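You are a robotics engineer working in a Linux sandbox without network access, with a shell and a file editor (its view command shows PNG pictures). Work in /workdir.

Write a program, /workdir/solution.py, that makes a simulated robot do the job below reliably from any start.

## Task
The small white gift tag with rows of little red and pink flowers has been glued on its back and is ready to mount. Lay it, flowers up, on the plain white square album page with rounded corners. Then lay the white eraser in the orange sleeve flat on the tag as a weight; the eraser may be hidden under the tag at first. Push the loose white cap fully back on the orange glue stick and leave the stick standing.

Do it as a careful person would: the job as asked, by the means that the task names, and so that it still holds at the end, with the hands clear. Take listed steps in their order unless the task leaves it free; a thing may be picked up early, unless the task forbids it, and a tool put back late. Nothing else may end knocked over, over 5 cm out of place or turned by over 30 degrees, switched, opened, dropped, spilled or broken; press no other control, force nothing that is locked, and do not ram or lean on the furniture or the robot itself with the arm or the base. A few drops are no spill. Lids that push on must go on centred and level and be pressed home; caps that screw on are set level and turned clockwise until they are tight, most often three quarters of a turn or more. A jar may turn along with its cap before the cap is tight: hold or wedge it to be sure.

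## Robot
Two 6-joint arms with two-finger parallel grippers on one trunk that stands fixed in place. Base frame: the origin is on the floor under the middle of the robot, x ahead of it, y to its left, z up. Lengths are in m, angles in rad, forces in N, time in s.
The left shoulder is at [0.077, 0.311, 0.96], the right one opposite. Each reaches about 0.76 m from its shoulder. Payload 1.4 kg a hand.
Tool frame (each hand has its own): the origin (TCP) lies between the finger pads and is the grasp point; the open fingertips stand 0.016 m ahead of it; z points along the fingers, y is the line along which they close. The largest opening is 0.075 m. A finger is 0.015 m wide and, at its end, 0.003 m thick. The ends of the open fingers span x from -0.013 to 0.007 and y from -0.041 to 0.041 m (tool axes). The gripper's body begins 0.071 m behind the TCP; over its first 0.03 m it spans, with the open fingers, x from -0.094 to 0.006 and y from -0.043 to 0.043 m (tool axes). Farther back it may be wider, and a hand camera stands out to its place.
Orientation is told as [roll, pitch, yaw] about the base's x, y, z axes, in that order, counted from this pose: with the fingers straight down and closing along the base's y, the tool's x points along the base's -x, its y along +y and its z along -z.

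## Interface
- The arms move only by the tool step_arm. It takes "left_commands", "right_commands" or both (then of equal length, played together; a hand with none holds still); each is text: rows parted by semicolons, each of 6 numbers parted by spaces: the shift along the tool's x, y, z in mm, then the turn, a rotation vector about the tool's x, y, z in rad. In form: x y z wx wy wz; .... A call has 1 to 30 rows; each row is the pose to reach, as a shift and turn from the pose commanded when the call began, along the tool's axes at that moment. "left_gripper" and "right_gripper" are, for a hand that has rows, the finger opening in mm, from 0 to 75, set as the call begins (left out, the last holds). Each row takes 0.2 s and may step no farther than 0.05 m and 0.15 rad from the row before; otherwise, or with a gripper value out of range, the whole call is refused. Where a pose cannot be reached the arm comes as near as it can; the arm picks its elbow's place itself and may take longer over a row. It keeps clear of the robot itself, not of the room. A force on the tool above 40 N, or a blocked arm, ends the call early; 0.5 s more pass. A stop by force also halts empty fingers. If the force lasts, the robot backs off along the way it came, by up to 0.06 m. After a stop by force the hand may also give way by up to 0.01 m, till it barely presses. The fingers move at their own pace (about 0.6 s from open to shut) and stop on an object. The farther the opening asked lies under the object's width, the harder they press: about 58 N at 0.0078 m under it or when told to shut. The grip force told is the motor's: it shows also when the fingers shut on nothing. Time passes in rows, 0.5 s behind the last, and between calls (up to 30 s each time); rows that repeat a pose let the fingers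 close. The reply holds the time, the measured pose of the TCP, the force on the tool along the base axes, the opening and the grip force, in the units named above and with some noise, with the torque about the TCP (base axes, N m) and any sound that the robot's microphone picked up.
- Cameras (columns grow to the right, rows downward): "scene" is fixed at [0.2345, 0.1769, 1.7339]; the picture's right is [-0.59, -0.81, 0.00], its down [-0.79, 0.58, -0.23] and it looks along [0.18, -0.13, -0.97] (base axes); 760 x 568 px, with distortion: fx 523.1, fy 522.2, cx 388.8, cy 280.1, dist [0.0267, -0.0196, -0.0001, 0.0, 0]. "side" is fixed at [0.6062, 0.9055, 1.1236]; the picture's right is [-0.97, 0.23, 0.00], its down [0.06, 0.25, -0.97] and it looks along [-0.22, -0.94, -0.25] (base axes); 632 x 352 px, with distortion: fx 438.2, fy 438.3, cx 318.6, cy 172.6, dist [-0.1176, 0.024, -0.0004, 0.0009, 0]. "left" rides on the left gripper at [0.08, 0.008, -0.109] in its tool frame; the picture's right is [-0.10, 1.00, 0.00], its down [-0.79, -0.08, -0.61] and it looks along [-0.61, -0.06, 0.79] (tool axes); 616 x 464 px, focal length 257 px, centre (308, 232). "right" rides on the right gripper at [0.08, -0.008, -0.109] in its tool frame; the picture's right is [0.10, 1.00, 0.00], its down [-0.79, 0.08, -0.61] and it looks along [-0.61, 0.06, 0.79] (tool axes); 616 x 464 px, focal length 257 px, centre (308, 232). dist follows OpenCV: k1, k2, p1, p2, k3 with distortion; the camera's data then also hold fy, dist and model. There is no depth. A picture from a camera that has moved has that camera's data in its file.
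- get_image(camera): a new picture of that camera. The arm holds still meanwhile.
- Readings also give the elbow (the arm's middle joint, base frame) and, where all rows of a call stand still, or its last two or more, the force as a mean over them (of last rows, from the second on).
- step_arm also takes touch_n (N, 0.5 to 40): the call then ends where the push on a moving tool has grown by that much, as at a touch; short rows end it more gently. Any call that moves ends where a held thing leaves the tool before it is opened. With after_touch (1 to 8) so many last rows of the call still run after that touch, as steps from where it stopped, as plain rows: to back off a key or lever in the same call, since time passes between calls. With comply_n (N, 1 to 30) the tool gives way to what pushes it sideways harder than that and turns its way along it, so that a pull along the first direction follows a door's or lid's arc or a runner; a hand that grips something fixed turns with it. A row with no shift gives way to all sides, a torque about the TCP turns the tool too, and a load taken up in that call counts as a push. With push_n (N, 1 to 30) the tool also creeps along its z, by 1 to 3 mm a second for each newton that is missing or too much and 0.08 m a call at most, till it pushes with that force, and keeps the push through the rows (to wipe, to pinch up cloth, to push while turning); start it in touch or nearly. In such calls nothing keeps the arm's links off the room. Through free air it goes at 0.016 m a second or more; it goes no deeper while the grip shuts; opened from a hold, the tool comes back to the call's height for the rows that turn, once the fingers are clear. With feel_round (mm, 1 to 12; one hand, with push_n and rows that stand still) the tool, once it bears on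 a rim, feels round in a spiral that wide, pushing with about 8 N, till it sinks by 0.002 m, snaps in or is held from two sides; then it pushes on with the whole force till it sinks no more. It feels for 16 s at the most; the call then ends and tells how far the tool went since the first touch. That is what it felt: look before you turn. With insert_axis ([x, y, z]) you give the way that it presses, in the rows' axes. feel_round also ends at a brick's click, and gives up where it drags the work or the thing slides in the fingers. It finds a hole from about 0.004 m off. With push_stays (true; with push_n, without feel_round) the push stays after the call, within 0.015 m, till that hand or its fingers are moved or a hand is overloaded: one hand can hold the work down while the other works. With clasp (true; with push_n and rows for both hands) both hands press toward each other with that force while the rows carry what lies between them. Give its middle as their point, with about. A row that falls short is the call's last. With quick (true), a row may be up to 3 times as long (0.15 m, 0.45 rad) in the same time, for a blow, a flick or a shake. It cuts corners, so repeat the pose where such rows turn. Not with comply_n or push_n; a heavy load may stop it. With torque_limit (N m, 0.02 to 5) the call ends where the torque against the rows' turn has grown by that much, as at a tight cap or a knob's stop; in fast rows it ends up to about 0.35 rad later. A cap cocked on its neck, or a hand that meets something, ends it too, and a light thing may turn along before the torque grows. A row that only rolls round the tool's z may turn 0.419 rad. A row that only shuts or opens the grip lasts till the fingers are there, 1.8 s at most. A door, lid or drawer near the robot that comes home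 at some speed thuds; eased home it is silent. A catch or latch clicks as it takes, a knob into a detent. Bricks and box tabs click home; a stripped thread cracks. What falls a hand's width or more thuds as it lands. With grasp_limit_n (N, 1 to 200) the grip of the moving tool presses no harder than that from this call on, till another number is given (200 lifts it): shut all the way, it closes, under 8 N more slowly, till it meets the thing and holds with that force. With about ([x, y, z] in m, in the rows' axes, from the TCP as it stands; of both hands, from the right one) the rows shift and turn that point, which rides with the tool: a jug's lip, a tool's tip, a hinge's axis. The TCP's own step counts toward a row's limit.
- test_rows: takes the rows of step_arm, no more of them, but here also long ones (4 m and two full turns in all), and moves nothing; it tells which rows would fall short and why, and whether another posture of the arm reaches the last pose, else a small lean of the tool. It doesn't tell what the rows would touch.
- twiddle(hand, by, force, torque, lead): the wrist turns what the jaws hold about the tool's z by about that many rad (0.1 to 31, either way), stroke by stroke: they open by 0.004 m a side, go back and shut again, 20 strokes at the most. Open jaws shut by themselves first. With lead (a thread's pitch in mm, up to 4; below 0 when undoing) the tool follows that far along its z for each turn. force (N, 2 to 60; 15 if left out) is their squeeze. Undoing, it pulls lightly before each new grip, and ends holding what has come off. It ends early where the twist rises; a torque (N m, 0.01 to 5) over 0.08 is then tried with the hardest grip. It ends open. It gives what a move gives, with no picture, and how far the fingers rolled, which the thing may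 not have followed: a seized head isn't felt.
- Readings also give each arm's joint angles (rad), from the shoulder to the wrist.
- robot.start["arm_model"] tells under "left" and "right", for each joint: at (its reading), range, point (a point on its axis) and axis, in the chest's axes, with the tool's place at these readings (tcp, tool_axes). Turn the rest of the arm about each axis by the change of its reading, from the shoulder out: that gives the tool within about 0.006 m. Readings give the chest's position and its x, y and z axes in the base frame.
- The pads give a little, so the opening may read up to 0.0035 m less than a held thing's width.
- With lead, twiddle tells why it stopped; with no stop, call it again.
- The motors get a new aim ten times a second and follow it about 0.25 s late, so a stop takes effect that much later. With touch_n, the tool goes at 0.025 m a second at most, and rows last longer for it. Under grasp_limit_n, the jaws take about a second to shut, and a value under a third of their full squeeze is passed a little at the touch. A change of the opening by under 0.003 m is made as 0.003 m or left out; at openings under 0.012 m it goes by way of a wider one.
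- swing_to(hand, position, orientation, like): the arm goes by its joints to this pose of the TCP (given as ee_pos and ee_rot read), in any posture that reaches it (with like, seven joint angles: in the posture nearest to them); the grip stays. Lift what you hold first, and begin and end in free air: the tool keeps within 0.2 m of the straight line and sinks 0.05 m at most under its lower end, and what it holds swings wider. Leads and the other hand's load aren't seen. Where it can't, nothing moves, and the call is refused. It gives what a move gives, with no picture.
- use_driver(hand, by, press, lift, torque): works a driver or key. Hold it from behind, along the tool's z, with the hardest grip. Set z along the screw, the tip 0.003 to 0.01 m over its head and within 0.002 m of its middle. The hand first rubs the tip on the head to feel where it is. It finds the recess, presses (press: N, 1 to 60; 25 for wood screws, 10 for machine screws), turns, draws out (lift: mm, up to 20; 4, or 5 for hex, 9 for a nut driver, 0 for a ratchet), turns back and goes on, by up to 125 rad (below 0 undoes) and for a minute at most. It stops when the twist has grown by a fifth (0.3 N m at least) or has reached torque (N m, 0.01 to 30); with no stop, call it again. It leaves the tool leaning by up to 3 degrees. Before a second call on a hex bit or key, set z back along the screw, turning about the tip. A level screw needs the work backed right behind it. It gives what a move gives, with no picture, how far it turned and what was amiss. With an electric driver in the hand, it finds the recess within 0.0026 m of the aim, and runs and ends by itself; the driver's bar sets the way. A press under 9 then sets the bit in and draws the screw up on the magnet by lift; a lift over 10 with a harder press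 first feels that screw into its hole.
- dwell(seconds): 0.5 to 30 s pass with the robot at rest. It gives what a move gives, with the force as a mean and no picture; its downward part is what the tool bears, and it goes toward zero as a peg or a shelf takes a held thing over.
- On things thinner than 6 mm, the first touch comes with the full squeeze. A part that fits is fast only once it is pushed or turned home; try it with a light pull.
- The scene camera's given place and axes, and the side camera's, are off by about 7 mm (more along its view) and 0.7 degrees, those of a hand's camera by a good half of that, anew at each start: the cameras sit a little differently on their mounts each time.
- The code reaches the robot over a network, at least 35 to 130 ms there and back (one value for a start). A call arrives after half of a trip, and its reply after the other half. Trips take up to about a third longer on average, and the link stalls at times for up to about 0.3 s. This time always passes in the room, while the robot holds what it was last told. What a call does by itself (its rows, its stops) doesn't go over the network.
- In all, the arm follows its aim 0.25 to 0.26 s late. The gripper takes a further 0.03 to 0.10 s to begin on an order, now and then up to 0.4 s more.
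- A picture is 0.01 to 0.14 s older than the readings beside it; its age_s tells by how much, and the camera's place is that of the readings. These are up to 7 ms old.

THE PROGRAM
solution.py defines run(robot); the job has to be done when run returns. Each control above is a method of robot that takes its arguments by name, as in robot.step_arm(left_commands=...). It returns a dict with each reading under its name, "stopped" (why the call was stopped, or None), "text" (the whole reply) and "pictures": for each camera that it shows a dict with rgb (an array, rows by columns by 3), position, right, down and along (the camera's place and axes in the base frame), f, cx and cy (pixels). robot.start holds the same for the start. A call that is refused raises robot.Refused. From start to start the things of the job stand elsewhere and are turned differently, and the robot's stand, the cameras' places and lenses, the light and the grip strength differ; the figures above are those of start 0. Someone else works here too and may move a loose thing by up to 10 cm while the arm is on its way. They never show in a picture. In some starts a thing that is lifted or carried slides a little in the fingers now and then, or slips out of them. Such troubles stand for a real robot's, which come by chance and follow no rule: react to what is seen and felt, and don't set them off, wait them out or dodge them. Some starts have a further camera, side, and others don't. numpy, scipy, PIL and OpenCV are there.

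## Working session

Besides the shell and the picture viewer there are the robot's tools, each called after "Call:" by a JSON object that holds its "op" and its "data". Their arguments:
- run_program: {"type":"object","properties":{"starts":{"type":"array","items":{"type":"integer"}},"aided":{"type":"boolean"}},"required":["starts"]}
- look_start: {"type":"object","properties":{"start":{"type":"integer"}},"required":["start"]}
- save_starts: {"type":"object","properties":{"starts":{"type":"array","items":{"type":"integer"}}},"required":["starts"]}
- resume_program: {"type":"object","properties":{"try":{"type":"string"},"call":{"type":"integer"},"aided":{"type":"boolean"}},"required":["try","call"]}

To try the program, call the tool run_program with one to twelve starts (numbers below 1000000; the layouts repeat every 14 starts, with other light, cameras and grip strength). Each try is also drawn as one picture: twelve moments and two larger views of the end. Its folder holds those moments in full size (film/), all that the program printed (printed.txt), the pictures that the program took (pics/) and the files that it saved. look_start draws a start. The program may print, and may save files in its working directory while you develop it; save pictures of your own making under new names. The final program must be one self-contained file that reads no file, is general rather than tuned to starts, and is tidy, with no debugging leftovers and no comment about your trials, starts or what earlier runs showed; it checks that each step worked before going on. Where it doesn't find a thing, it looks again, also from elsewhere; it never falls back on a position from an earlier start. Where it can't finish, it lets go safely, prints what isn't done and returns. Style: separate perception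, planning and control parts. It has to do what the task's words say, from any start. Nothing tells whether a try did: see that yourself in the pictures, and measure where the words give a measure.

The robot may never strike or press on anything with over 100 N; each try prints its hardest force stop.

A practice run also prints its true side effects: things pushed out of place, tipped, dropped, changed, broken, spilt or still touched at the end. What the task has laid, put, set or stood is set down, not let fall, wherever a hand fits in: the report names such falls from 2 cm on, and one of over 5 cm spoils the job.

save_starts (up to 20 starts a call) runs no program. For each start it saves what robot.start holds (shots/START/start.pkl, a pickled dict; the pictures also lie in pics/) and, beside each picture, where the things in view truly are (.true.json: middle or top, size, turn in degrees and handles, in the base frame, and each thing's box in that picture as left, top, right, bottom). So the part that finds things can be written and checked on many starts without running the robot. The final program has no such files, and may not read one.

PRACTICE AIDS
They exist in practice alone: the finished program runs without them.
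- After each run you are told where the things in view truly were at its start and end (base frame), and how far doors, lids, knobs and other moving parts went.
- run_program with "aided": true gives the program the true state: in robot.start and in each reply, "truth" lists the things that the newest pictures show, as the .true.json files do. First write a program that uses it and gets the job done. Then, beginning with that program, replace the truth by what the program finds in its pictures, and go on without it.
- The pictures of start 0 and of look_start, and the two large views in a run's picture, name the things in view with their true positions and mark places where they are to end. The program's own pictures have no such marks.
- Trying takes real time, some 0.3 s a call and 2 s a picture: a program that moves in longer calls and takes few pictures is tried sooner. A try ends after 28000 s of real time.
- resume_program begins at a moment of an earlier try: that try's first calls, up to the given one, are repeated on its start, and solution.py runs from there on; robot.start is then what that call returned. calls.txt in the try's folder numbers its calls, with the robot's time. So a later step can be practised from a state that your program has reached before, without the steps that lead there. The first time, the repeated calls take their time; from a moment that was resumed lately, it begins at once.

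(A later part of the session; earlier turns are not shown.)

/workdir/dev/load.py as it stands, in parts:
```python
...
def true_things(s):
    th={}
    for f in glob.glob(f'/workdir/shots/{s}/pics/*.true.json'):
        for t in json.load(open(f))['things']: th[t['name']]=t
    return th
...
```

View /workdir/v/a.png

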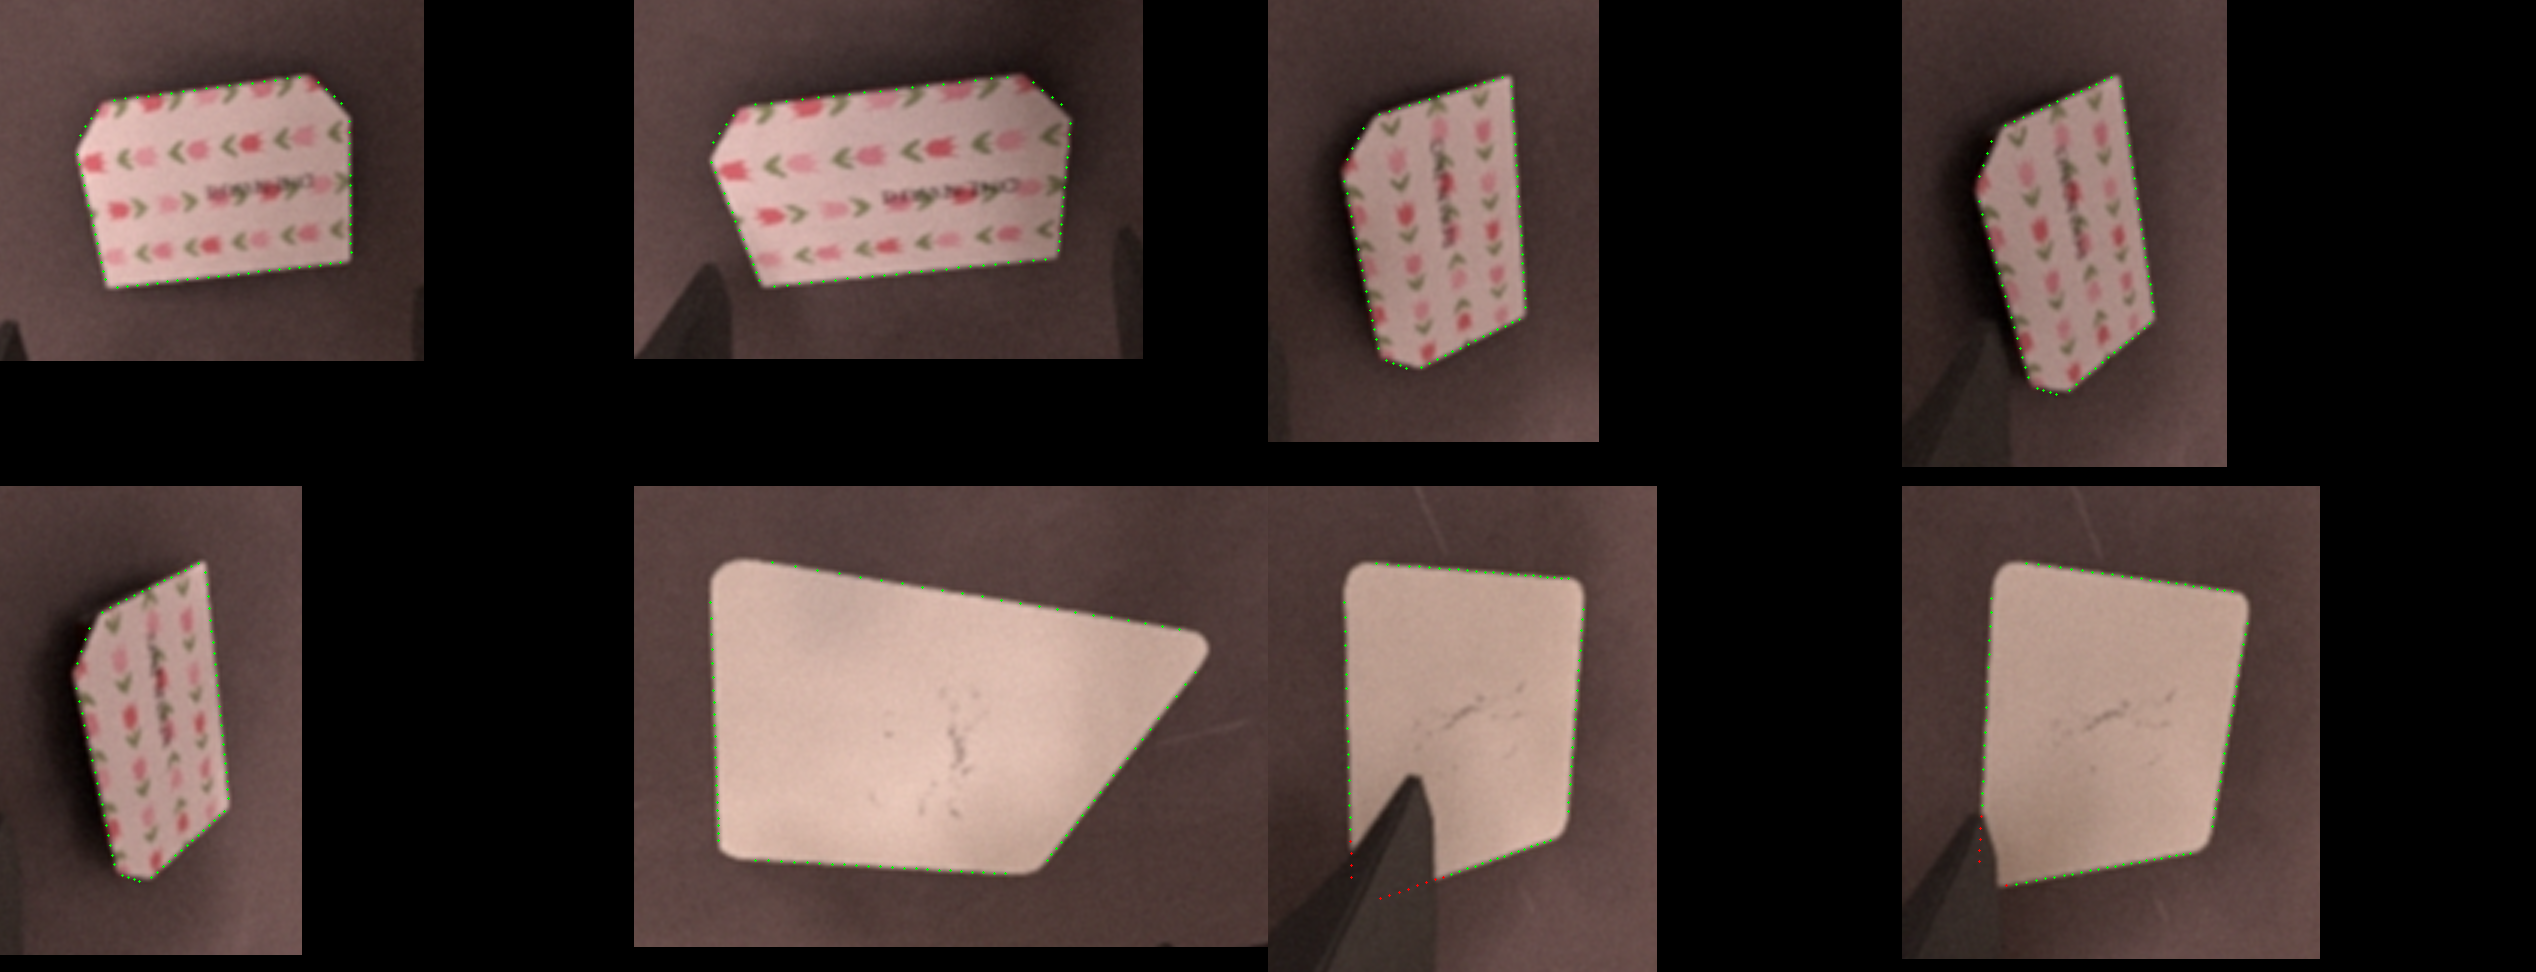

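```bash
cd /workdir && wc -l src/* dev/* && cat src/00_geometry.py src/10_vision.py
```

```text
   93 src/00_geometry.py
  211 src/10_vision.py
   73 src/20_shapes.py
   56 src/40_kinematics.py
  105 src/60_control.py
   18 dev/e1.py
   17 dev/e2.py
    7 dev/e3.py
   16 dev/e4.py
   18 dev/e5.py
   26 dev/e6.py
   12 dev/e7.py
   12 dev/fing.pkl
   83 dev/fingfit.py
   27 dev/hooks.py
   39 dev/kin.py
   39 dev/lib.py
   35 dev/load.py
   23 dev/t1.py
   19 dev/t2.py
   15 dev/t3.py
  944 total
"""Mount the floral tag on the album page, weigh it down with the eraser and cap the glue stick.

Parts: geometry, perception (pictures to poses), planning (poses to hand poses), control (hand
poses to motion) and the job's steps. Poses are 4 x 4 matrices in the base frame; lengths are in m.
"""
import cv2
import numpy as np
from scipy import ndimage
from scipy.spatial.transform import Rotation

# ======================================================================================
# Geometry
# ======================================================================================

MM = 0.001
DEG = np.pi / 180
UP = np.array([0.0, 0.0, 1.0])
FINGERS_DOWN = np.diag([-1.0, 1.0, -1.0])


def unit(vector):
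    vector = np.asarray(vector, float)
    return vector / np.maximum(np.linalg.norm(vector, axis=-1, keepdims=True), 1e-12)


def turn(rotation_vector):
    return cv2.Rodrigues(np.array(rotation_vector, float))[0]


def turn_of(rotation):
    return Rotation.from_matrix(rotation).as_rotvec()


def make_pose(position=(0, 0, 0), rotation=np.eye(3)):
    pose = np.eye(4)
    pose[:3, :3], pose[:3, 3] = rotation, position
    return pose


def inverse(pose):
    return make_pose(-pose[:3, :3].T @ pose[:3, 3], pose[:3, :3].T)


def apply(pose, points):
    return np.asarray(points, float) @ pose[:3, :3].T + pose[:3, 3]


def shifted(pose, shift):
    return make_pose(pose[:3, 3] + shift, pose[:3, :3])


def nudged(pose, step):
    """The pose shifted by step[:3] and turned about its own origin by step[3:]."""
    return make_pose(pose[:3, 3] + step[:3], turn(step[3:]) @ pose[:3, :3])


def step_between(start, end):
    return np.r_[end[:3, 3] - start[:3, 3], turn_of(end[:3, :3] @ start[:3, :3].T)]


def axes_from(z_axis, y_hint):
    z = unit(z_axis)
    y = unit(y_hint - z * np.dot(y_hint, z))
    return np.column_stack([np.cross(y, z), y, z])


def heading(angle):
    return np.array([np.cos(angle), np.sin(angle), 0.0])


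def bearing(vector):
    return np.arctan2(vector[1], vector[0])


def wrapped(angle, period=2 * np.pi):
    return (angle + period / 2) % period - period / 2


def flat_pose(position, yaw=0.0):
    return make_pose(position, turn(UP * yaw))


def yaw_of(pose):
    return bearing(pose[:3, 0])


def angle_between(first, second):
    return np.arccos(np.clip(np.dot(unit(first), unit(second)), -1, 1))


def level_distance(first, second):
    return np.hypot(*(np.asarray(first)[:2] - np.asarray(second)[:2]))


# ======================================================================================
# Perception: cameras and outline fitting
# ======================================================================================

class View:
    """A picture together with its camera."""

    def __init__(self, picture, pose=None):
        self.rgb = picture["rgb"].astype(np.float32)
        self.pose = camera_pose(picture) if pose is None else pose
        self.focal = np.array([picture["f"], picture.get("fy", picture["f"])], float)
        self.centre = np.array([picture["cx"], picture["cy"]], float) - 0.5
        self.distortion = np.array(picture.get("dist", np.zeros(5)), float)
        self.hidden = np.zeros(self.rgb.shape[:2], bool)
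        self._tones = {}

    def project(self, points):
        local = apply(inverse(self.pose), points)
        x, y = (local[..., i] / np.maximum(local[..., 2], 0.005) for i in (0, 1))
        k1, k2, p1, p2, k3 = self.distortion
        r2 = np.minimum(x * x + y * y, 1.5)
        radial = 1 + r2 * (k1 + r2 * (k2 + r2 * k3))
        bent = np.stack([x * radial + 2 * p1 * x * y + p2 * (r2 + 2 * x * x),
                         y * radial + p1 * (r2 + 2 * y * y) + 2 * p2 * x * y], -1)
        return bent * self.focal + self.centre

    def on_level(self, pixels, height):
        """The points at this height that the pixels show."""
        plain = (np.asarray(pixels, float).reshape(-1, 1, 2) - self.centre) / self.focal
        plain = cv2.undistortPoints(plain, np.eye(3), self.distortion)[:, 0]
        rays = np.c_[plain, np.ones(len(plain))] @ self.pose[:3, :3].T
        eye = self.pose[:3, 3]
        return eye + rays * ((height - eye[2]) / np.minimum(rays[:, 2:], -1e-3))

    def shows(self, pixels, border=3):
        rows, columns = self.hidden.shape
        u, v = np.round(pixels[..., 0]).astype(int), np.round(pixels[..., 1]).astype(int)
        inside = (u >= border) & (u < columns - border) & (v >= border) & (v < rows - border)
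        return inside & ~self.hidden[v.clip(0, rows - 1), u.clip(0, columns - 1)]

    def hide(self, points, margin=3):
        """Marks the convex hull of the points as covered by something else."""
        mask = np.zeros(self.hidden.shape, np.uint8)
        hull = cv2.convexHull(self.project(points).clip(-4000, 4000).round().astype(np.int32))
        cv2.fillConvexPoly(mask, hull, 1)
        self.hidden |= cv2.dilate(mask, np.ones((2 * margin + 1,) * 2, np.uint8)) > 0

    def tone(self, name):
        """The picture as channels in which the inside of an outline stands out."""
        if name not in self._tones:
            red, green, blue = cv2.split(self.rgb)
            grey = (red + green + blue) / 3
            self._tones[name] = {"light": lambda: grey[..., None],
                                 "dark": lambda: -grey[..., None],
                                 "red": lambda: red[..., None],
                                 "orange": lambda: (0.6 * red + 0.4 * green - blue)[..., None],
                                 "any": lambda: self.rgb / np.sqrt(3)}[name]()
        return self._tones[name]

    def colours(self, points):
        return sample(self.rgb, self.project(points))


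def camera_pose(picture):
    return make_pose(picture["position"], axes_from(picture["along"], np.array(picture["down"])))


def sample(image, pixels):
    """Interpolated values of an image (rows, columns, channels) at an array of pixels."""
    where = [pixels[..., 1], pixels[..., 0]]
    return np.stack([ndimage.map_coordinates(image[..., c], where, order=1, mode="nearest")
                     for c in range(image.shape[2])], -1)


class Outline:
    """Points on a thing's visible edges, in its own frame, with the edges' directions."""

    def __init__(self):
        self.points, self.tangents, self.outwards = (np.zeros((0, 3)) for _ in range(3))
        self.tones = np.zeros(0, "U8")

    def add(self, points, tangents, outwards, tone):
        self.points = np.vstack([self.points, points])
        self.tangents = np.vstack([self.tangents, np.broadcast_to(unit(tangents), points.shape)])
        self.outwards = np.vstack([self.outwards, np.broadcast_to(unit(outwards), points.shape)])
        self.tones = np.r_[self.tones, [tone] * len(points)]
        return self

    def line(self, start, end, outward, count, tone):
        start, end = np.array(start, float), np.array(end, float)
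        shares = (np.arange(count)[:, None] + 1) / (count + 1)
        return self.add(start + shares * (end - start), end - start, outward, tone)

    def arc(self, radius, height, angles, outward, tone):
        """A part of a circle round the z axis; outward None means away from the axis."""
        spokes = np.c_[np.cos(angles), np.sin(angles), np.zeros(len(angles))]
        return self.add(radius * spokes + height * UP, np.cross(UP, spokes),
                        spokes if outward is None else outward, tone)

    def seen(self, view, pose):
        """Places in the base frame, pixels and outward normals in the picture."""
        places = apply(pose, self.points)
        pixels = view.project(places)
        along = unit(view.project(apply(pose, self.points + 1e-4 * self.tangents)) - pixels)
        out = view.project(apply(pose, self.points + 1e-4 * self.outwards)) - pixels
        normals = along[:, ::-1] * [1, -1]
        return places, pixels, normals * np.where((normals * out).sum(1) < 0, -1, 1)[:, None]


def find_edges(view, pixels, normals, tones, reach):
    """Offset along each normal to the strongest edge within reach, and that edge's strength."""
    steps = np.arange(-reach - 2.5, reach + 2.6, 0.5)
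    offsets, strengths = np.zeros(len(pixels)), np.zeros(len(pixels))
    for tone in set(tones):
        chosen = tones == tone
        normal = normals[chosen][:, None, None]
        across = np.array([-1.0, 0.0, 1.0])[None, None, :, None] * normal[..., ::-1] * [1, -1]
        grid = pixels[chosen][:, None, None] + steps[None, :, None, None] * normal + across
        profile = sample(view.tone(tone), grid).mean(2)
        slope = -2 * ndimage.gaussian_filter1d(profile, 1.4, axis=1, order=1)
        slope = np.linalg.norm(slope, axis=2) if tone == "any" else slope[..., 0]
        peaks = (slope >= np.roll(slope, 1, 1)) & (slope >= np.roll(slope, -1, 1))
        favoured = peaks * np.sqrt(np.maximum(slope, 0)) * np.exp(-0.5 * (steps / reach) ** 2)
        best = favoured[:, 5:-5].argmax(1) + 5
        rows = np.arange(len(best))
        before, peak, after = (slope[rows, best + k] for k in (-1, 0, 1))
        vertex = (before - after) / np.minimum(before - 2 * peak + after, -1e-6)
        offsets[chosen] = steps[best] + 0.25 * vertex.clip(-1, 1)
        strengths[chosen] = peak * peaks[rows, best]
    return offsets, strengths


class Sighting:
    """A fitted pose; support is the share of the visible outline that lies on edges."""

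    def __init__(self, pose, support, visible, spread):
        self.pose, self.support, self.visible, self.spread = pose, support, visible, spread
        self.position, self.up = pose[:3, 3], pose[:3, 2]


def fit_outline(view, shape, guess, doubt, reaches=(6, 4, 3, 2, 2, 2), prior=None):
    """Moves the shape from the guess onto the picture's edges.

    doubt holds the standard deviations of the prior pose: three shifts, three turns.
    """
    pose = guess
    prior = guess if prior is None else prior
    stiffness = np.diag(1 / np.square(doubt))
    for reach in reaches:
        outline = shape.outline(apply(inverse(pose), view.pose[:3, 3]))
        places, pixels, normals = outline.seen(view, pose)
        visible = view.shows(pixels)
        offsets, strengths = find_edges(view, pixels, normals, outline.tones, reach)
        edges = pixels + offsets[:, None] * normals
        trust = visible * np.clip(strengths / FIRM_EDGE, 0, 1) ** 2
        scatter = 0.3 if reach <= 2 else reach / 4
        for _ in range(3):
            places = apply(pose, outline.points)
            pixels = view.project(places)
            misses = ((edges - pixels) * normals).sum(1)
            pull = np.stack([((view.project(places + 1e-5 * axis) - pixels) * normals).sum(1)
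                             for axis in np.eye(3)], 1) / 1e-5
            jacobian = np.c_[pull, np.cross(places - pose[:3, 3], pull)]
            weights = trust / (1 + (misses / (1.5 * scatter)) ** 2) / scatter ** 2
            hessian = jacobian.T @ (jacobian * weights[:, None]) + stiffness
            force = jacobian.T @ (weights * misses) + stiffness @ step_between(pose, prior)
            pose = nudged(pose, np.linalg.solve(hessian, force))
    on_edge = visible & (np.abs(misses) < 0.8) & (strengths > FAINT_EDGE)
    sighting = Sighting(pose, on_edge.sum() / max(visible.sum(), 1), visible.mean(),
                        np.sqrt(np.diag(np.linalg.inv(hessian))))
    sighting.misses, sighting.outline, sighting.trust = misses, outline, trust  # DEV
    return sighting


def search_outline(view, shape, guess, radius, count=3):
    """The guess moved across the line of sight to the best matches within radius pixels."""
    outline = shape.outline(apply(inverse(guess), view.pose[:3, 3]))
    _, pixels, normals = outline.seen(view, guess)
    size = 2 * radius + 1
    score, seen = np.zeros((size, size), np.float32), np.zeros((size, size), np.float32)
    pad = radius + size
    shown = np.pad(~view.hidden, pad).astype(np.float32)
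    for tone in set(outline.tones):
        smooth = ndimage.gaussian_filter(view.tone(tone), (1.5, 1.5, 0))
        slopes = [np.pad(np.gradient(smooth, axis=a), ((pad, pad), (pad, pad), (0, 0)))
                  for a in (1, 0)]
        chosen = outline.tones == tone
        for (u, v), normal in zip(np.round(pixels[chosen]).astype(int) + size, normals[chosen]):
            if not (0 <= u <= shown.shape[1] - size and 0 <= v <= shown.shape[0] - size):
                continue
            window = np.s_[v:v + size, u:u + size]
            across, down = slopes[0][window], slopes[1][window]
            rise = -(across * normal[0] + down * normal[1])
            rise = np.linalg.norm(rise, axis=2) if tone == "any" else rise[..., 0]
            total = np.sqrt((across ** 2 + down ** 2).sum(2))
            score += shown[window] * rise * np.abs(rise) / (total ** 2 + FAINT_EDGE ** 2)
            seen += shown[window]
    score /= np.maximum(seen, 0.7 * len(pixels))
    depth = apply(inverse(view.pose), guess[:3, 3])[2]
    matches = []
    for _ in range(count):
        v, u = np.unravel_index(score.argmax(), score.shape)
        slide = view.pose[:3, :2] @ (np.array([u - radius, v - radius]) / view.focal * depth)
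        matches.append(shifted(guess, slide))
        cv2.circle(score, (int(u), int(v)), 6, -1.0, -1)
    return matches


FAINT_EDGE, FIRM_EDGE = 2.0, 5.0    # grey levels per pixel
```

```bash
cd /workdir && cat src/20_shapes.py src/40_kinematics.py src/60_control.py dev/hooks.py dev/load.py mk.sh
```

```text
# ======================================================================================
# Perception: the shapes of the things and of the fingers
# ======================================================================================

TABLE = 0.76    # height of the table top


class Card:
    """A flat sheet round its origin, given by the straight stretches of its edge."""

    def __init__(self, stretches, tone):
        self.edge = Outline()
        self.corners = np.array([[*point, 0.0] for pair in stretches for point in pair]) * MM
        for start, end in zip(self.corners[::2], self.corners[1::2]):
            count = max(3, round(np.linalg.norm(end - start) / (3 * MM)))
            self.edge.line(start, end, np.cross(end - start, UP), count, tone)

    def outline(self, eye):
        return self.edge


def closed(corners):
    return list(zip(corners, corners[1:] + corners[:1]))


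# The tag's x axis points from its edge with the two clipped corners to its plain long edge.
TAG_HALF_WIDTH = 25 * MM
TAG = Card(closed([(25, -34), (25, 34), (-16, 34), (-25, 25), (-25, -25), (-16, -34)]), "red")
PAGE = Card([((40, -33), (40, 33)), ((35, 38), (-35, 38)),
             ((-40, 33), (-40, -33)), ((-35, -38), (35, -38))], "light")

FINGERTIP = 15.5 * MM
# One finger's edge as the hand camera sees it: along the pad, round the tip, back along the
# outside. Tool axes, with y counted outward from the pad.
FINGER_EDGE = MM * np.array([[-36.9, 0, -27.7], [-7.2, 0, 15.0], [5.2, 0, 15.2], [5.8, 2.6, 15.6],
                             [6.0, 7.4, -11.8], [6.2, 20.8, -44.4]])


class Fingers:
    def __init__(self, opening):
        self.edge, self.hulls = Outline(), []
        for side in (1, -1):
            corners = (FINGER_EDGE + [0, opening / 2, 0]) * [1, side, 1]
            outwards = [(0, -side, 0), (0, -side, 0), (0, 0, 1), (0, side, 0), (0, side, 0)]
            for k, count in enumerate((10, 3, 2, 7, 10)):
                self.edge.line(corners[k], corners[k + 1], outwards[k], count, "dark")
            root = MM * np.array([[6, 0, -66], [6, 29, -64], [-65, 0, -64], [-65, 18, -64]])
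            root = (root + [0, opening / 2, 0]) * [1, side, 1]
            self.hulls += [corners[:5], np.vstack([corners[[0, 4, 5]], root])]
        self.hulls.append(MM * np.array([[x, y, z] for x in (7, -94) for y in (-50, 50)
                                         for z in (-62, -120)]))

    def outline(self, eye):
        return self.edge


def nominal_mount(side):
    """The pose of a hand's camera in its tool frame, by the robot's data sheet."""
    sign = 1 if side == "left" else -1
    along, right = [-0.6092, -0.0597 * sign, 0.7908], [-0.0975 * sign, 0.9952, 0]
    return make_pose([0.08, 0.008 * sign, -0.109], axes_from(along, np.cross(along, right)))


def fit_mount(picture, side, opening):
    """The camera's real pose in the tool frame, from how it sees the open fingers."""
    view, fingers = View(picture, nominal_mount(side)), Fingers(opening)
    doubt = np.r_[[4 * MM] * 3, [0.2 * DEG] * 3]
    fits = [fit_outline(view, fingers, guess, doubt, (8, 6, 4, 3, 2, 2), np.eye(4))
            for guess in search_outline(view, fingers, np.eye(4), 22)]
    best = max(fits, key=lambda fit: fit.support)
    return inverse(best.pose) @ view.pose, best.support


# ======================================================================================
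# Planning: the arm's kinematics
# ======================================================================================

class Kinematics:
    """Forward and inverse kinematics of one arm over its six moving joints."""

    def __init__(self, start, side):
        model = start["arm_model"][side]
        limits = np.array(model["range"])
        self.moving = limits[:, 1] > limits[:, 0]
        self.low, self.high = limits[self.moving].T
        self.rest = np.array(model["at"])[self.moving]
        chest = make_pose(start["chest position"], np.array(start["chest axes"]).T)
        self.points = apply(chest, np.array(model["point"])[self.moving])
        self.axes = unit(np.array(model["axis"])[self.moving] @ chest[:3, :3].T)
        tool_axes = Rotation.from_matrix(np.array(model["tool_axes"]).T).as_matrix()
        self.tool = chest @ make_pose(model["tcp"], tool_axes)
        self.base = self.points[0]

    def chain(self, joints):
        """The tool's pose, and a point and the axis of each joint."""
        motion, points, axes = np.eye(4), [], []
        for point, axis, angle in zip(self.points, self.axes, joints - self.rest):
            points.append(apply(motion, point))
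            axes.append(motion[:3, :3] @ axis)
            rotation = turn(axis * angle)
            motion = motion @ make_pose(point - rotation @ point, rotation)
        return motion @ self.tool, np.array(points), np.array(axes)

    def forward(self, joints):
        return self.chain(joints)[0]

    def jacobian(self, joints):
        tool, points, axes = self.chain(joints)
        return tool, np.c_[np.cross(axes, tool[:3, 3] - points), axes].T

    def solve(self, goal, near):
        """The joint angles near the given ones that come closest to the goal, and their miss."""
        joints, weights = np.array(near, float), np.array([1, 1, 1, 0.3, 0.3, 0.3])
        for _ in range(40):
            tool, jacobian = self.jacobian(joints)
            miss, jacobian = step_between(tool, goal) * weights, jacobian * weights[:, None]
            step = np.linalg.solve(jacobian.T @ jacobian + 1e-4 * np.eye(6), jacobian.T @ miss)
            step *= min(1.0, 0.4 / max(np.abs(step).max(), 1e-9))
            moved = np.clip(joints + step, self.low, self.high)
            if np.abs(moved - joints).max() < 2e-5:
                break
            joints = moved
        return joints, np.linalg.norm(miss)

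    def margin(self, joints):
        """How far the joints are from their limits and the elbow from being stretched out."""
        return min((joints - self.low).min(), (self.high - joints).min(), (joints[2] - 0.45) / 2)


# ======================================================================================
# Control
# ======================================================================================

class Trouble(Exception):
    """A step could not be carried out as planned."""


class Arm:
    """One arm with its gripper and camera. It leads each joint by that joint's friction."""

    def __init__(self, robot, side):
        self.robot, self.side = robot, side
        self.kinematics = Kinematics(robot.start, side)
        self.read(robot.start)
        self.aim, self.aim_known = self.pose, False
        self.mount, self.mount_support = fit_mount(robot.start["pictures"][side], side, self.opening)

    def read(self, reply):
        def reading(name):
            return np.array(reply[f"{self.side}_{name}"], float)

        rotation = Rotation.from_euler("xyz", reading("ee_rot")).as_matrix() @ FINGERS_DOWN
        self.pose = make_pose(reading("ee_pos"), rotation)
        near = reading("joint angles")[self.kinematics.moving]
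        self.joints = self.kinematics.solve(self.pose, near)[0]
        self.opening, self.force = float(reading("width")), reading("force")
        self.stopped = reply["stopped"]
        record(self, reply)  # DEV

    def look(self):
        picture = self.robot.get_image(camera=self.side)["pictures"][self.side]
        view = View(picture, self.pose @ self.mount)
        keep(view, picture, self)  # DEV
        for hull in Fingers(self.opening).hulls:
            view.hide(apply(self.pose, hull), 2)
        return view

    def friction(self):
        """How far each joint trails its aim; the shoulder's share grows with its load."""
        wrist = self.kinematics.chain(self.joints)[1][3]
        reach = level_distance(wrist, self.kinematics.base)
        return np.array([3.0, 4 + 27 * reach, 8.0, 5.5, 6.0, 4.5]) * 1e-3

    def play(self, poses, opening=None, **options):
        """Commands these poses, one to a row."""
        path, last = [], self.aim
        for pose in poses:
            step = step_between(last, pose)
            parts = int(max(np.linalg.norm(step[:3]) / 0.045, np.linalg.norm(step[3:]) / 0.14)) + 1
            path += [nudged(last, step * (k + 1) / parts) for k in range(parts)]
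            last = pose
        if opening is not None:
            options[f"{self.side}_gripper"] = float(np.clip(opening / MM, 0, 75))
        for first in range(0, len(path), 30):
            rows = [step_between(np.eye(4), inverse(self.aim) @ pose) for pose in path[first:first + 30]]
            text = "; ".join("%.3f %.3f %.3f %.6f %.6f %.6f" % (*row[:3] / MM, *row[3:]) for row in rows)
            self.aim = path[first + len(rows) - 1]
            self.read(self.robot.step_arm(**{f"{self.side}_commands": text}, **options))
            if self.stopped:
                self.aim, self.aim_known = self.pose, False
                return

    def follow(self, poses, hold=0, **options):
        """Leads the tool through these poses."""
        friction, joints, aims = self.friction(), self.joints, []
        lead = np.zeros(6)
        for pose in poses:
            following = self.kinematics.solve(pose, joints)[0]
            lead = np.clip(lead + (following - joints) / 0.002 * friction, -friction, friction)
            joints = following
            aims.append(self.kinematics.forward(joints + lead))
        self.play(aims + aims[-1:] * hold, **options)

    def move(self, goal, pace=0.015, **options):
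        """Goes straight to the goal, by pace metres a row."""
        step = step_between(self.pose, goal)
        rows = int(max(np.linalg.norm(step[:3]) / pace, np.linalg.norm(step[3:]) / 0.09)) + 1
        self.follow([nudged(self.pose, step * (k + 1) / rows) for k in range(rows)], **options)

    def settle(self, goal, tolerance, point=(0, 0, 0), tries=8):
        """Corrects until the tool's point lies within the tolerance (level, upward) of the goal."""
        for _ in range(tries):
            miss = apply(goal, point) - apply(self.pose, point)
            if np.hypot(*miss[:2]) <= tolerance[0] and abs(miss[2]) <= tolerance[1]:
                return True
            self.move(goal)
        return False

    def swing(self, joints):
        """Goes through free air by the joints; afterwards the commanded pose is known exactly."""
        goal = self.kinematics.forward(joints)
        like = np.zeros(len(self.kinematics.moving))
        like[self.kinematics.moving] = joints
        angles = Rotation.from_matrix(goal[:3, :3] @ FINGERS_DOWN).as_euler("xyz")
        self.aim, self.aim_known = goal, True
        self.read(self.robot.swing_to(hand=self.side, position=goal[:3, 3].tolist(),
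                                      orientation=angles.tolist(), like=like.tolist()))
        if self.stopped:
            self.aim, self.aim_known = self.pose, False

    def grip(self, opening, rows=2, **options):
        self.play([self.aim] * rows, opening, **options)


import pickle as _pickle
np.set_printoptions(precision=2, suppress=True, linewidth=170)
_PICS, _MOVES = [], []
def say(*a):
    with open("dev.txt", "a") as f: print(*a, file=f)
def record(arm, reply):
    if hasattr(arm, "aim"):
        _MOVES.append((arm.side, reply["t"], arm.aim, arm.pose, arm.joints, arm.force, arm.opening))
        say("   ", arm.side[0], "t %.1f" % reply["t"], "p", (arm.pose[:3, 3] / MM).round(1), "lag", (step_between(arm.pose, arm.aim)[:3] / MM).round(1),
            "F", arm.force, "w %.1f" % (arm.opening / MM), "g", reply[arm.side + "_grip_force"], reply["stopped"] or "", reply.get("sound", ""))
        extra = [l for l in reply["text"].splitlines() if not l.startswith(("left", "right", "chest", "t:"))]
        if extra: say("    TEXT", extra)
def keep(view, picture, arm=None):
    k = len(_PICS); _PICS.append(1)
    say("    PIC", k, arm.side if arm else "scene")
    with open("pics.pkl", "ab") as f:
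        _pickle.dump(dict(picture=picture, pose=view.pose, side=arm and arm.side, tool=arm and arm.pose, joints=arm and arm.joints, opening=arm and arm.opening, mount=arm and arm.mount), f)
def truth(r): return {t["name"]: t for t in r["truth"]}
def peek(robot, cam, names=None):
    r = robot.get_image(camera=cam); keep(View(r["pictures"][cam]), r["pictures"][cam])
    for n, t in truth(r).items():
        if names and n in names: say("    TRUE", n, t["centre"], t.get("size"), t.get("yaw"), t.get("tilt"), t.get("foot_top_z"))
    return truth(r)
def hand_axes(yaw, dip, roll):
    z = np.cos(dip) * heading(yaw) - np.sin(dip) * UP
    return turn(z * roll) @ axes_from(z, heading(yaw + np.pi / 2))
import glob,pickle,json,os,sys
_src=''.join(open(f).read() for f in sorted(glob.glob('/workdir/src/[0-9]*.py')))
exec(compile(_src,'all','exec'))
np.set_printoptions(precision=2,suppress=True,linewidth=170)
def start(s): return pickle.load(open(f'/workdir/shots/{s}/start.pkl','rb'))
def true_things(s):
    th={}
    for f in glob.glob(f'/workdir/shots/{s}/pics/*.true.json'):
        for t in json.load(open(f))['things']: th[t['name']]=t
    return th
def draw(view,items,scale=3,pad=25,box=None):
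    im=cv2.resize(view.rgb.astype('uint8')[...,::-1],None,fx=scale,fy=scale,interpolation=cv2.INTER_CUBIC); allp=[]
    for k,(shape,pose) in enumerate(items):
        o=shape.outline(apply(inverse(pose),view.pose[:3,3])); _,px,n=o.seen(view,pose); allp.append(px)
        for p,ok in zip(px,view.shows(px)): cv2.circle(im,tuple(np.round((p+.5)*scale-.5).astype(int).clip(-9999,9999).tolist()),1,[(0,255,0),(255,255,0),(255,0,255),(0,255,255)][k%4] if ok else (0,0,255),-1)
    if box is None:
        a=np.vstack(allp); box=np.r_[a.min(0)-pad,a.max(0)+pad]
    b=(np.array(box).clip(0,None)*scale).astype(int)
    return im[b[1]:b[3],b[0]:b[2]]
sys.path.insert(0,'/workdir')
from mont import mont
def record(*a): pass
def keep(*a): pass
def say(*a): pass
def pics(run):
    out=[]
    with open(f'/workdir/runs/{run}/pics.pkl','rb') as f:
        while True:
            try: out.append(pickle.load(f))
            except EOFError: return out
def view_of(p):
    v=View(p['picture'],p['pose'])
    if p['side']:
        for hull in Fingers(p['opening']).hulls: v.hide(apply(p['tool'],hull),2)
    return v
#!/bin/bash
# usage: mk.sh [experiment.py]   development build with logging hooks
cd /workdir; cat src/[0-9]*.py dev/hooks.py $1 > solution.py; python3 -m py_compile solution.py
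```

View /workdir/start0/pics/000_scene.png

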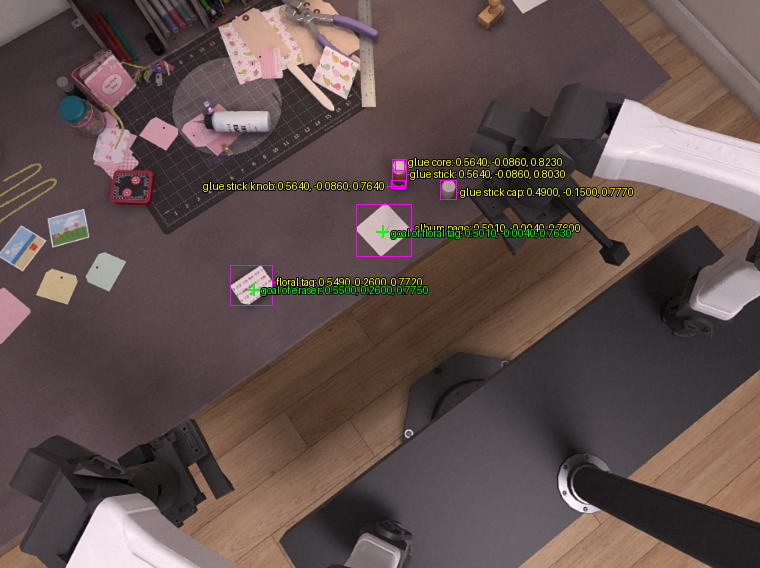

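```bash
cd /workdir && cat dev/e7.py mont.py; ls runs/004_start2 runs/004_start2/pics; python3 - <<'E'
import sys; sys.path.insert(0,'dev')
from load import *
for s in range(14):
    t=true_things(s)
    print(s, [(n[:12], np.round(v['centre'],3).tolist(), v.get('yaw')) for n,v in t.items() if any(k in n for k in ('tag','page','stick','cap','eraser'))][:6])
print(true_things(0).keys())
E
```

```text
def run(robot):
    T=truth(robot.start); tag=np.array(T['floral tag']['centre']); page=np.array(T['album page']['centre'])
    L=Arm(robot,'left')
    def go(A,P,R):
        q,e=A.kinematics.solve(make_pose(P,R),A.joints)
        if e>1e-3: say('unreachable'); return
        A.swing(q); A.grip(None,1); A.look()
    for dip,roll,yaw,off in [(90,0,0,(0,0,.08)),(70,0,0,(0,0,.04)),(50,0,0,(-.01,0,.04)),(50,0,.4,(-.01,0,.04)),(50,90,0,(-.04,0,.07)),(32,90,0,(-.04,0,.06)),(32,90,0,(-.05,0,.045)),(32,90,0,(-.02,-.02,.08)),(32,90,-.4,(-.04,0,.06)),(60,45,0,(-.03,0,.08)),(50,-90,0,(-.04,0,.07))]:
        go(L,tag+off,hand_axes(yaw,dip*DEG,roll*DEG))
    b=bearing(page-L.kinematics.base)
    for dip,roll,yaw,off in [(50,0,0,(0,0,.08)),(50,0,0,(0,0,.05)),(32,90,0,(-.03,.02,.08)),(32,90,.3,(-.03,.02,.06)),(45,90,0,(-.03,.02,.08))]:
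        go(L,page+off,hand_axes(b+yaw,dip*DEG,roll*DEG))
import cv2, numpy as np, sys
def mont(files,out,cols=2,scale=1.0):
    ims=[cv2.imread(f) if isinstance(f,str) else f for f in files]
    ims=[cv2.resize(i,None,fx=scale,fy=scale,interpolation=cv2.INTER_AREA if scale<1 else cv2.INTER_CUBIC) for i in ims]
    h=max(i.shape[0] for i in ims); w=max(i.shape[1] for i in ims)
    rows=(len(ims)+cols-1)//cols
    M=np.zeros((rows*h,cols*w,3),np.uint8)
    for k,i in enumerate(ims):
        M[k//cols*h:k//cols*h+i.shape[0],k%cols*w:k%cols*w+i.shape[1]]=i
    cv2.imwrite(out,M)
if __name__=='__main__':
    mont(sys.argv[4:],sys.argv[1],int(sys.argv[2]),float(sys.argv[3]))
runs/004_start2:
calls.txt
film
film.png
log.pkl
pics
printed.txt
solution.py

runs/004_start2/pics:
000_left.json
000_left.png
000_right.json
000_right.png
000_scene.json
000_scene.png
000_side.json
000_side.png
004_right.json
004_right.png
005_side.json
005_side.png
008_right.json
008_right.png
012_right.json
012_right.png
015_right.json
015_right.png
018_right.json
018_right.png
020_right.json
020_right.png
0 [('floral tag', [0.549, 0.26, 0.772], -90.0), ('album page', [0.501, -0.004, 0.76], -84.0), ('eraser', [0.55, 0.26, 0.766], -90.0), ('glue stick', [0.564, -0.086, 0.803], 30.0), ('glue stick c', [0.49, -0.15, 0.777], -90.0), ('glue stick k', [0.564, -0.086, 0.764], None)]
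1 [('floral tag', [0.499, 0.26, 0.772], -90.0), ('album page', [0.464, -0.014, 0.76], -2.0), ('eraser', [0.5, 0.26, 0.766], -90.0), ('glue stick', [0.477, -0.237, 0.803], -41.0), ('glue stick c', [0.44, -0.15, 0.777], -90.0), ('glue stick k', [0.477, -0.237, 0.764], None)]
2 [('floral tag', [0.499, 0.26, 0.772], -90.0), ('album page', [0.594, 0.105, 0.76], 44.0), ('eraser', [0.5, 0.26, 0.766], -90.0), ('glue stick', [0.596, -0.162, 0.803], -56.0), ('glue stick c', [0.44, -0.15, 0.777], -90.0), ('glue stick k', [0.596, -0.162, 0.764], None)]
3 [('floral tag', [0.499, 0.26, 0.772], -90.0), ('album page', [0.531, 0.076, 0.76], 136.0), ('eraser', [0.5, 0.26, 0.766], -90.0), ('glue stick', [0.544, -0.124, 0.803], -104.0), ('glue stick c', [0.44, -0.15, 0.777], -90.0), ('glue stick k', [0.544, -0.124, 0.764], None)]
4 [('floral tag', [0.499, 0.21, 0.772], -90.0), ('album page', [0.586, -0.077, 0.76], -80.0), ('eraser', [0.5, 0.21, 0.766], -90.0), ('glue stick', [0.453, -0.326, 0.803], -100.0), ('glue stick c', [0.44, -0.2, 0.777], -90.0), ('glue stick k', [0.453, -0.326, 0.764], None)]
5 [('floral tag', [0.499, 0.21, 0.772], -90.0), ('album page', [0.452, 0.008, 0.76], 45.0), ('eraser', [0.5, 0.21, 0.766], -90.0), ('glue stick', [0.591, -0.196, 0.803], 0.0), ('glue stick c', [0.44, -0.2, 0.777], -90.0), ('glue stick k', [0.591, -0.196, 0.764], None)]
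6 [('floral tag', [0.499, 0.26, 0.772], -90.0), ('album page', [0.531, -0.038, 0.76], 34.0), ('eraser', [0.5, 0.26, 0.766], -90.0), ('glue stick', [0.603, -0.134, 0.803], 88.0), ('glue stick c', [0.44, -0.15, 0.777], -90.0), ('glue stick k', [0.603, -0.134, 0.764], None)]
7 [('floral tag', [0.499, 0.21, 0.772], -90.0), ('album page', [0.446, 0.028, 0.76], 34.0), ('eraser', [0.5, 0.21, 0.766], -90.0), ('glue stick', [0.515, -0.344, 0.803], -141.0), ('glue stick c', [0.44, -0.2, 0.777], -90.0), ('glue stick k', [0.515, -0.344, 0.764], None)]
8 [('floral tag', [0.549, 0.21, 0.772], -90.0), ('album page', [0.571, 0.095, 0.76], 118.0), ('eraser', [0.55, 0.21, 0.766], -90.0), ('glue stick', [0.464, -0.254, 0.803], 128.0), ('glue stick k', [0.464, -0.254, 0.764], None), ('glue stick c', [0.49, -0.2, 0.777], -90.0)]
9 [('floral tag', [0.449, 0.26, 0.772], -90.0), ('album page', [0.499, 0.016, 0.76], 67.0), ('eraser', [0.45, 0.26, 0.766], -90.0), ('glue stick', [0.445, -0.126, 0.803], -148.0), ('glue stick c', [0.39, -0.15, 0.777], -90.0), ('glue stick k', [0.445, -0.126, 0.764], None)]
10 [('floral tag', [0.499, 0.21, 0.772], -90.0), ('album page', [0.482, -0.049, 0.76], 90.0), ('eraser', [0.5, 0.21, 0.766], -90.0), ('glue stick', [0.491, -0.258, 0.803], -103.0), ('glue stick c', [0.44, -0.2, 0.777], -90.0), ('glue stick k', [0.491, -0.258, 0.764], None)]
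11 [('floral tag', [0.499, 0.21, 0.772], -90.0), ('album page', [0.523, 0.034, 0.76], -85.0), ('eraser', [0.5, 0.21, 0.766], -90.0), ('glue stick', [0.622, -0.227, 0.803], 18.0), ('glue stick c', [0.44, -0.2, 0.777], -90.0), ('glue stick k', [0.622, -0.227, 0.764], None)]
12 [('floral tag', [0.549, 0.21, 0.772], -90.0), ('album page', [0.674, -0.007, 0.76], -150.0), ('eraser', [0.55, 0.21, 0.766], -90.0), ('glue stick', [0.543, -0.143, 0.803], -72.0), ('glue stick c', [0.49, -0.2, 0.777], -90.0), ('glue stick k', [0.543, -0.143, 0.764], None)]
13 [('floral tag', [0.499, 0.21, 0.772], -90.0), ('album page', [0.559, 0.062, 0.76], -159.0), ('eraser', [0.5, 0.21, 0.766], -90.0), ('glue stick', [0.61, -0.207, 0.803], -128.0), ('glue stick c', [0.44, -0.2, 0.777], -90.0), ('glue stick k', [0.61, -0.207, 0.764], None)]
dict_keys(['floral tag', 'album page', 'eraser', 'glue stick', 'glue stick cap', 'glue core', 'glue stick knob'])
```

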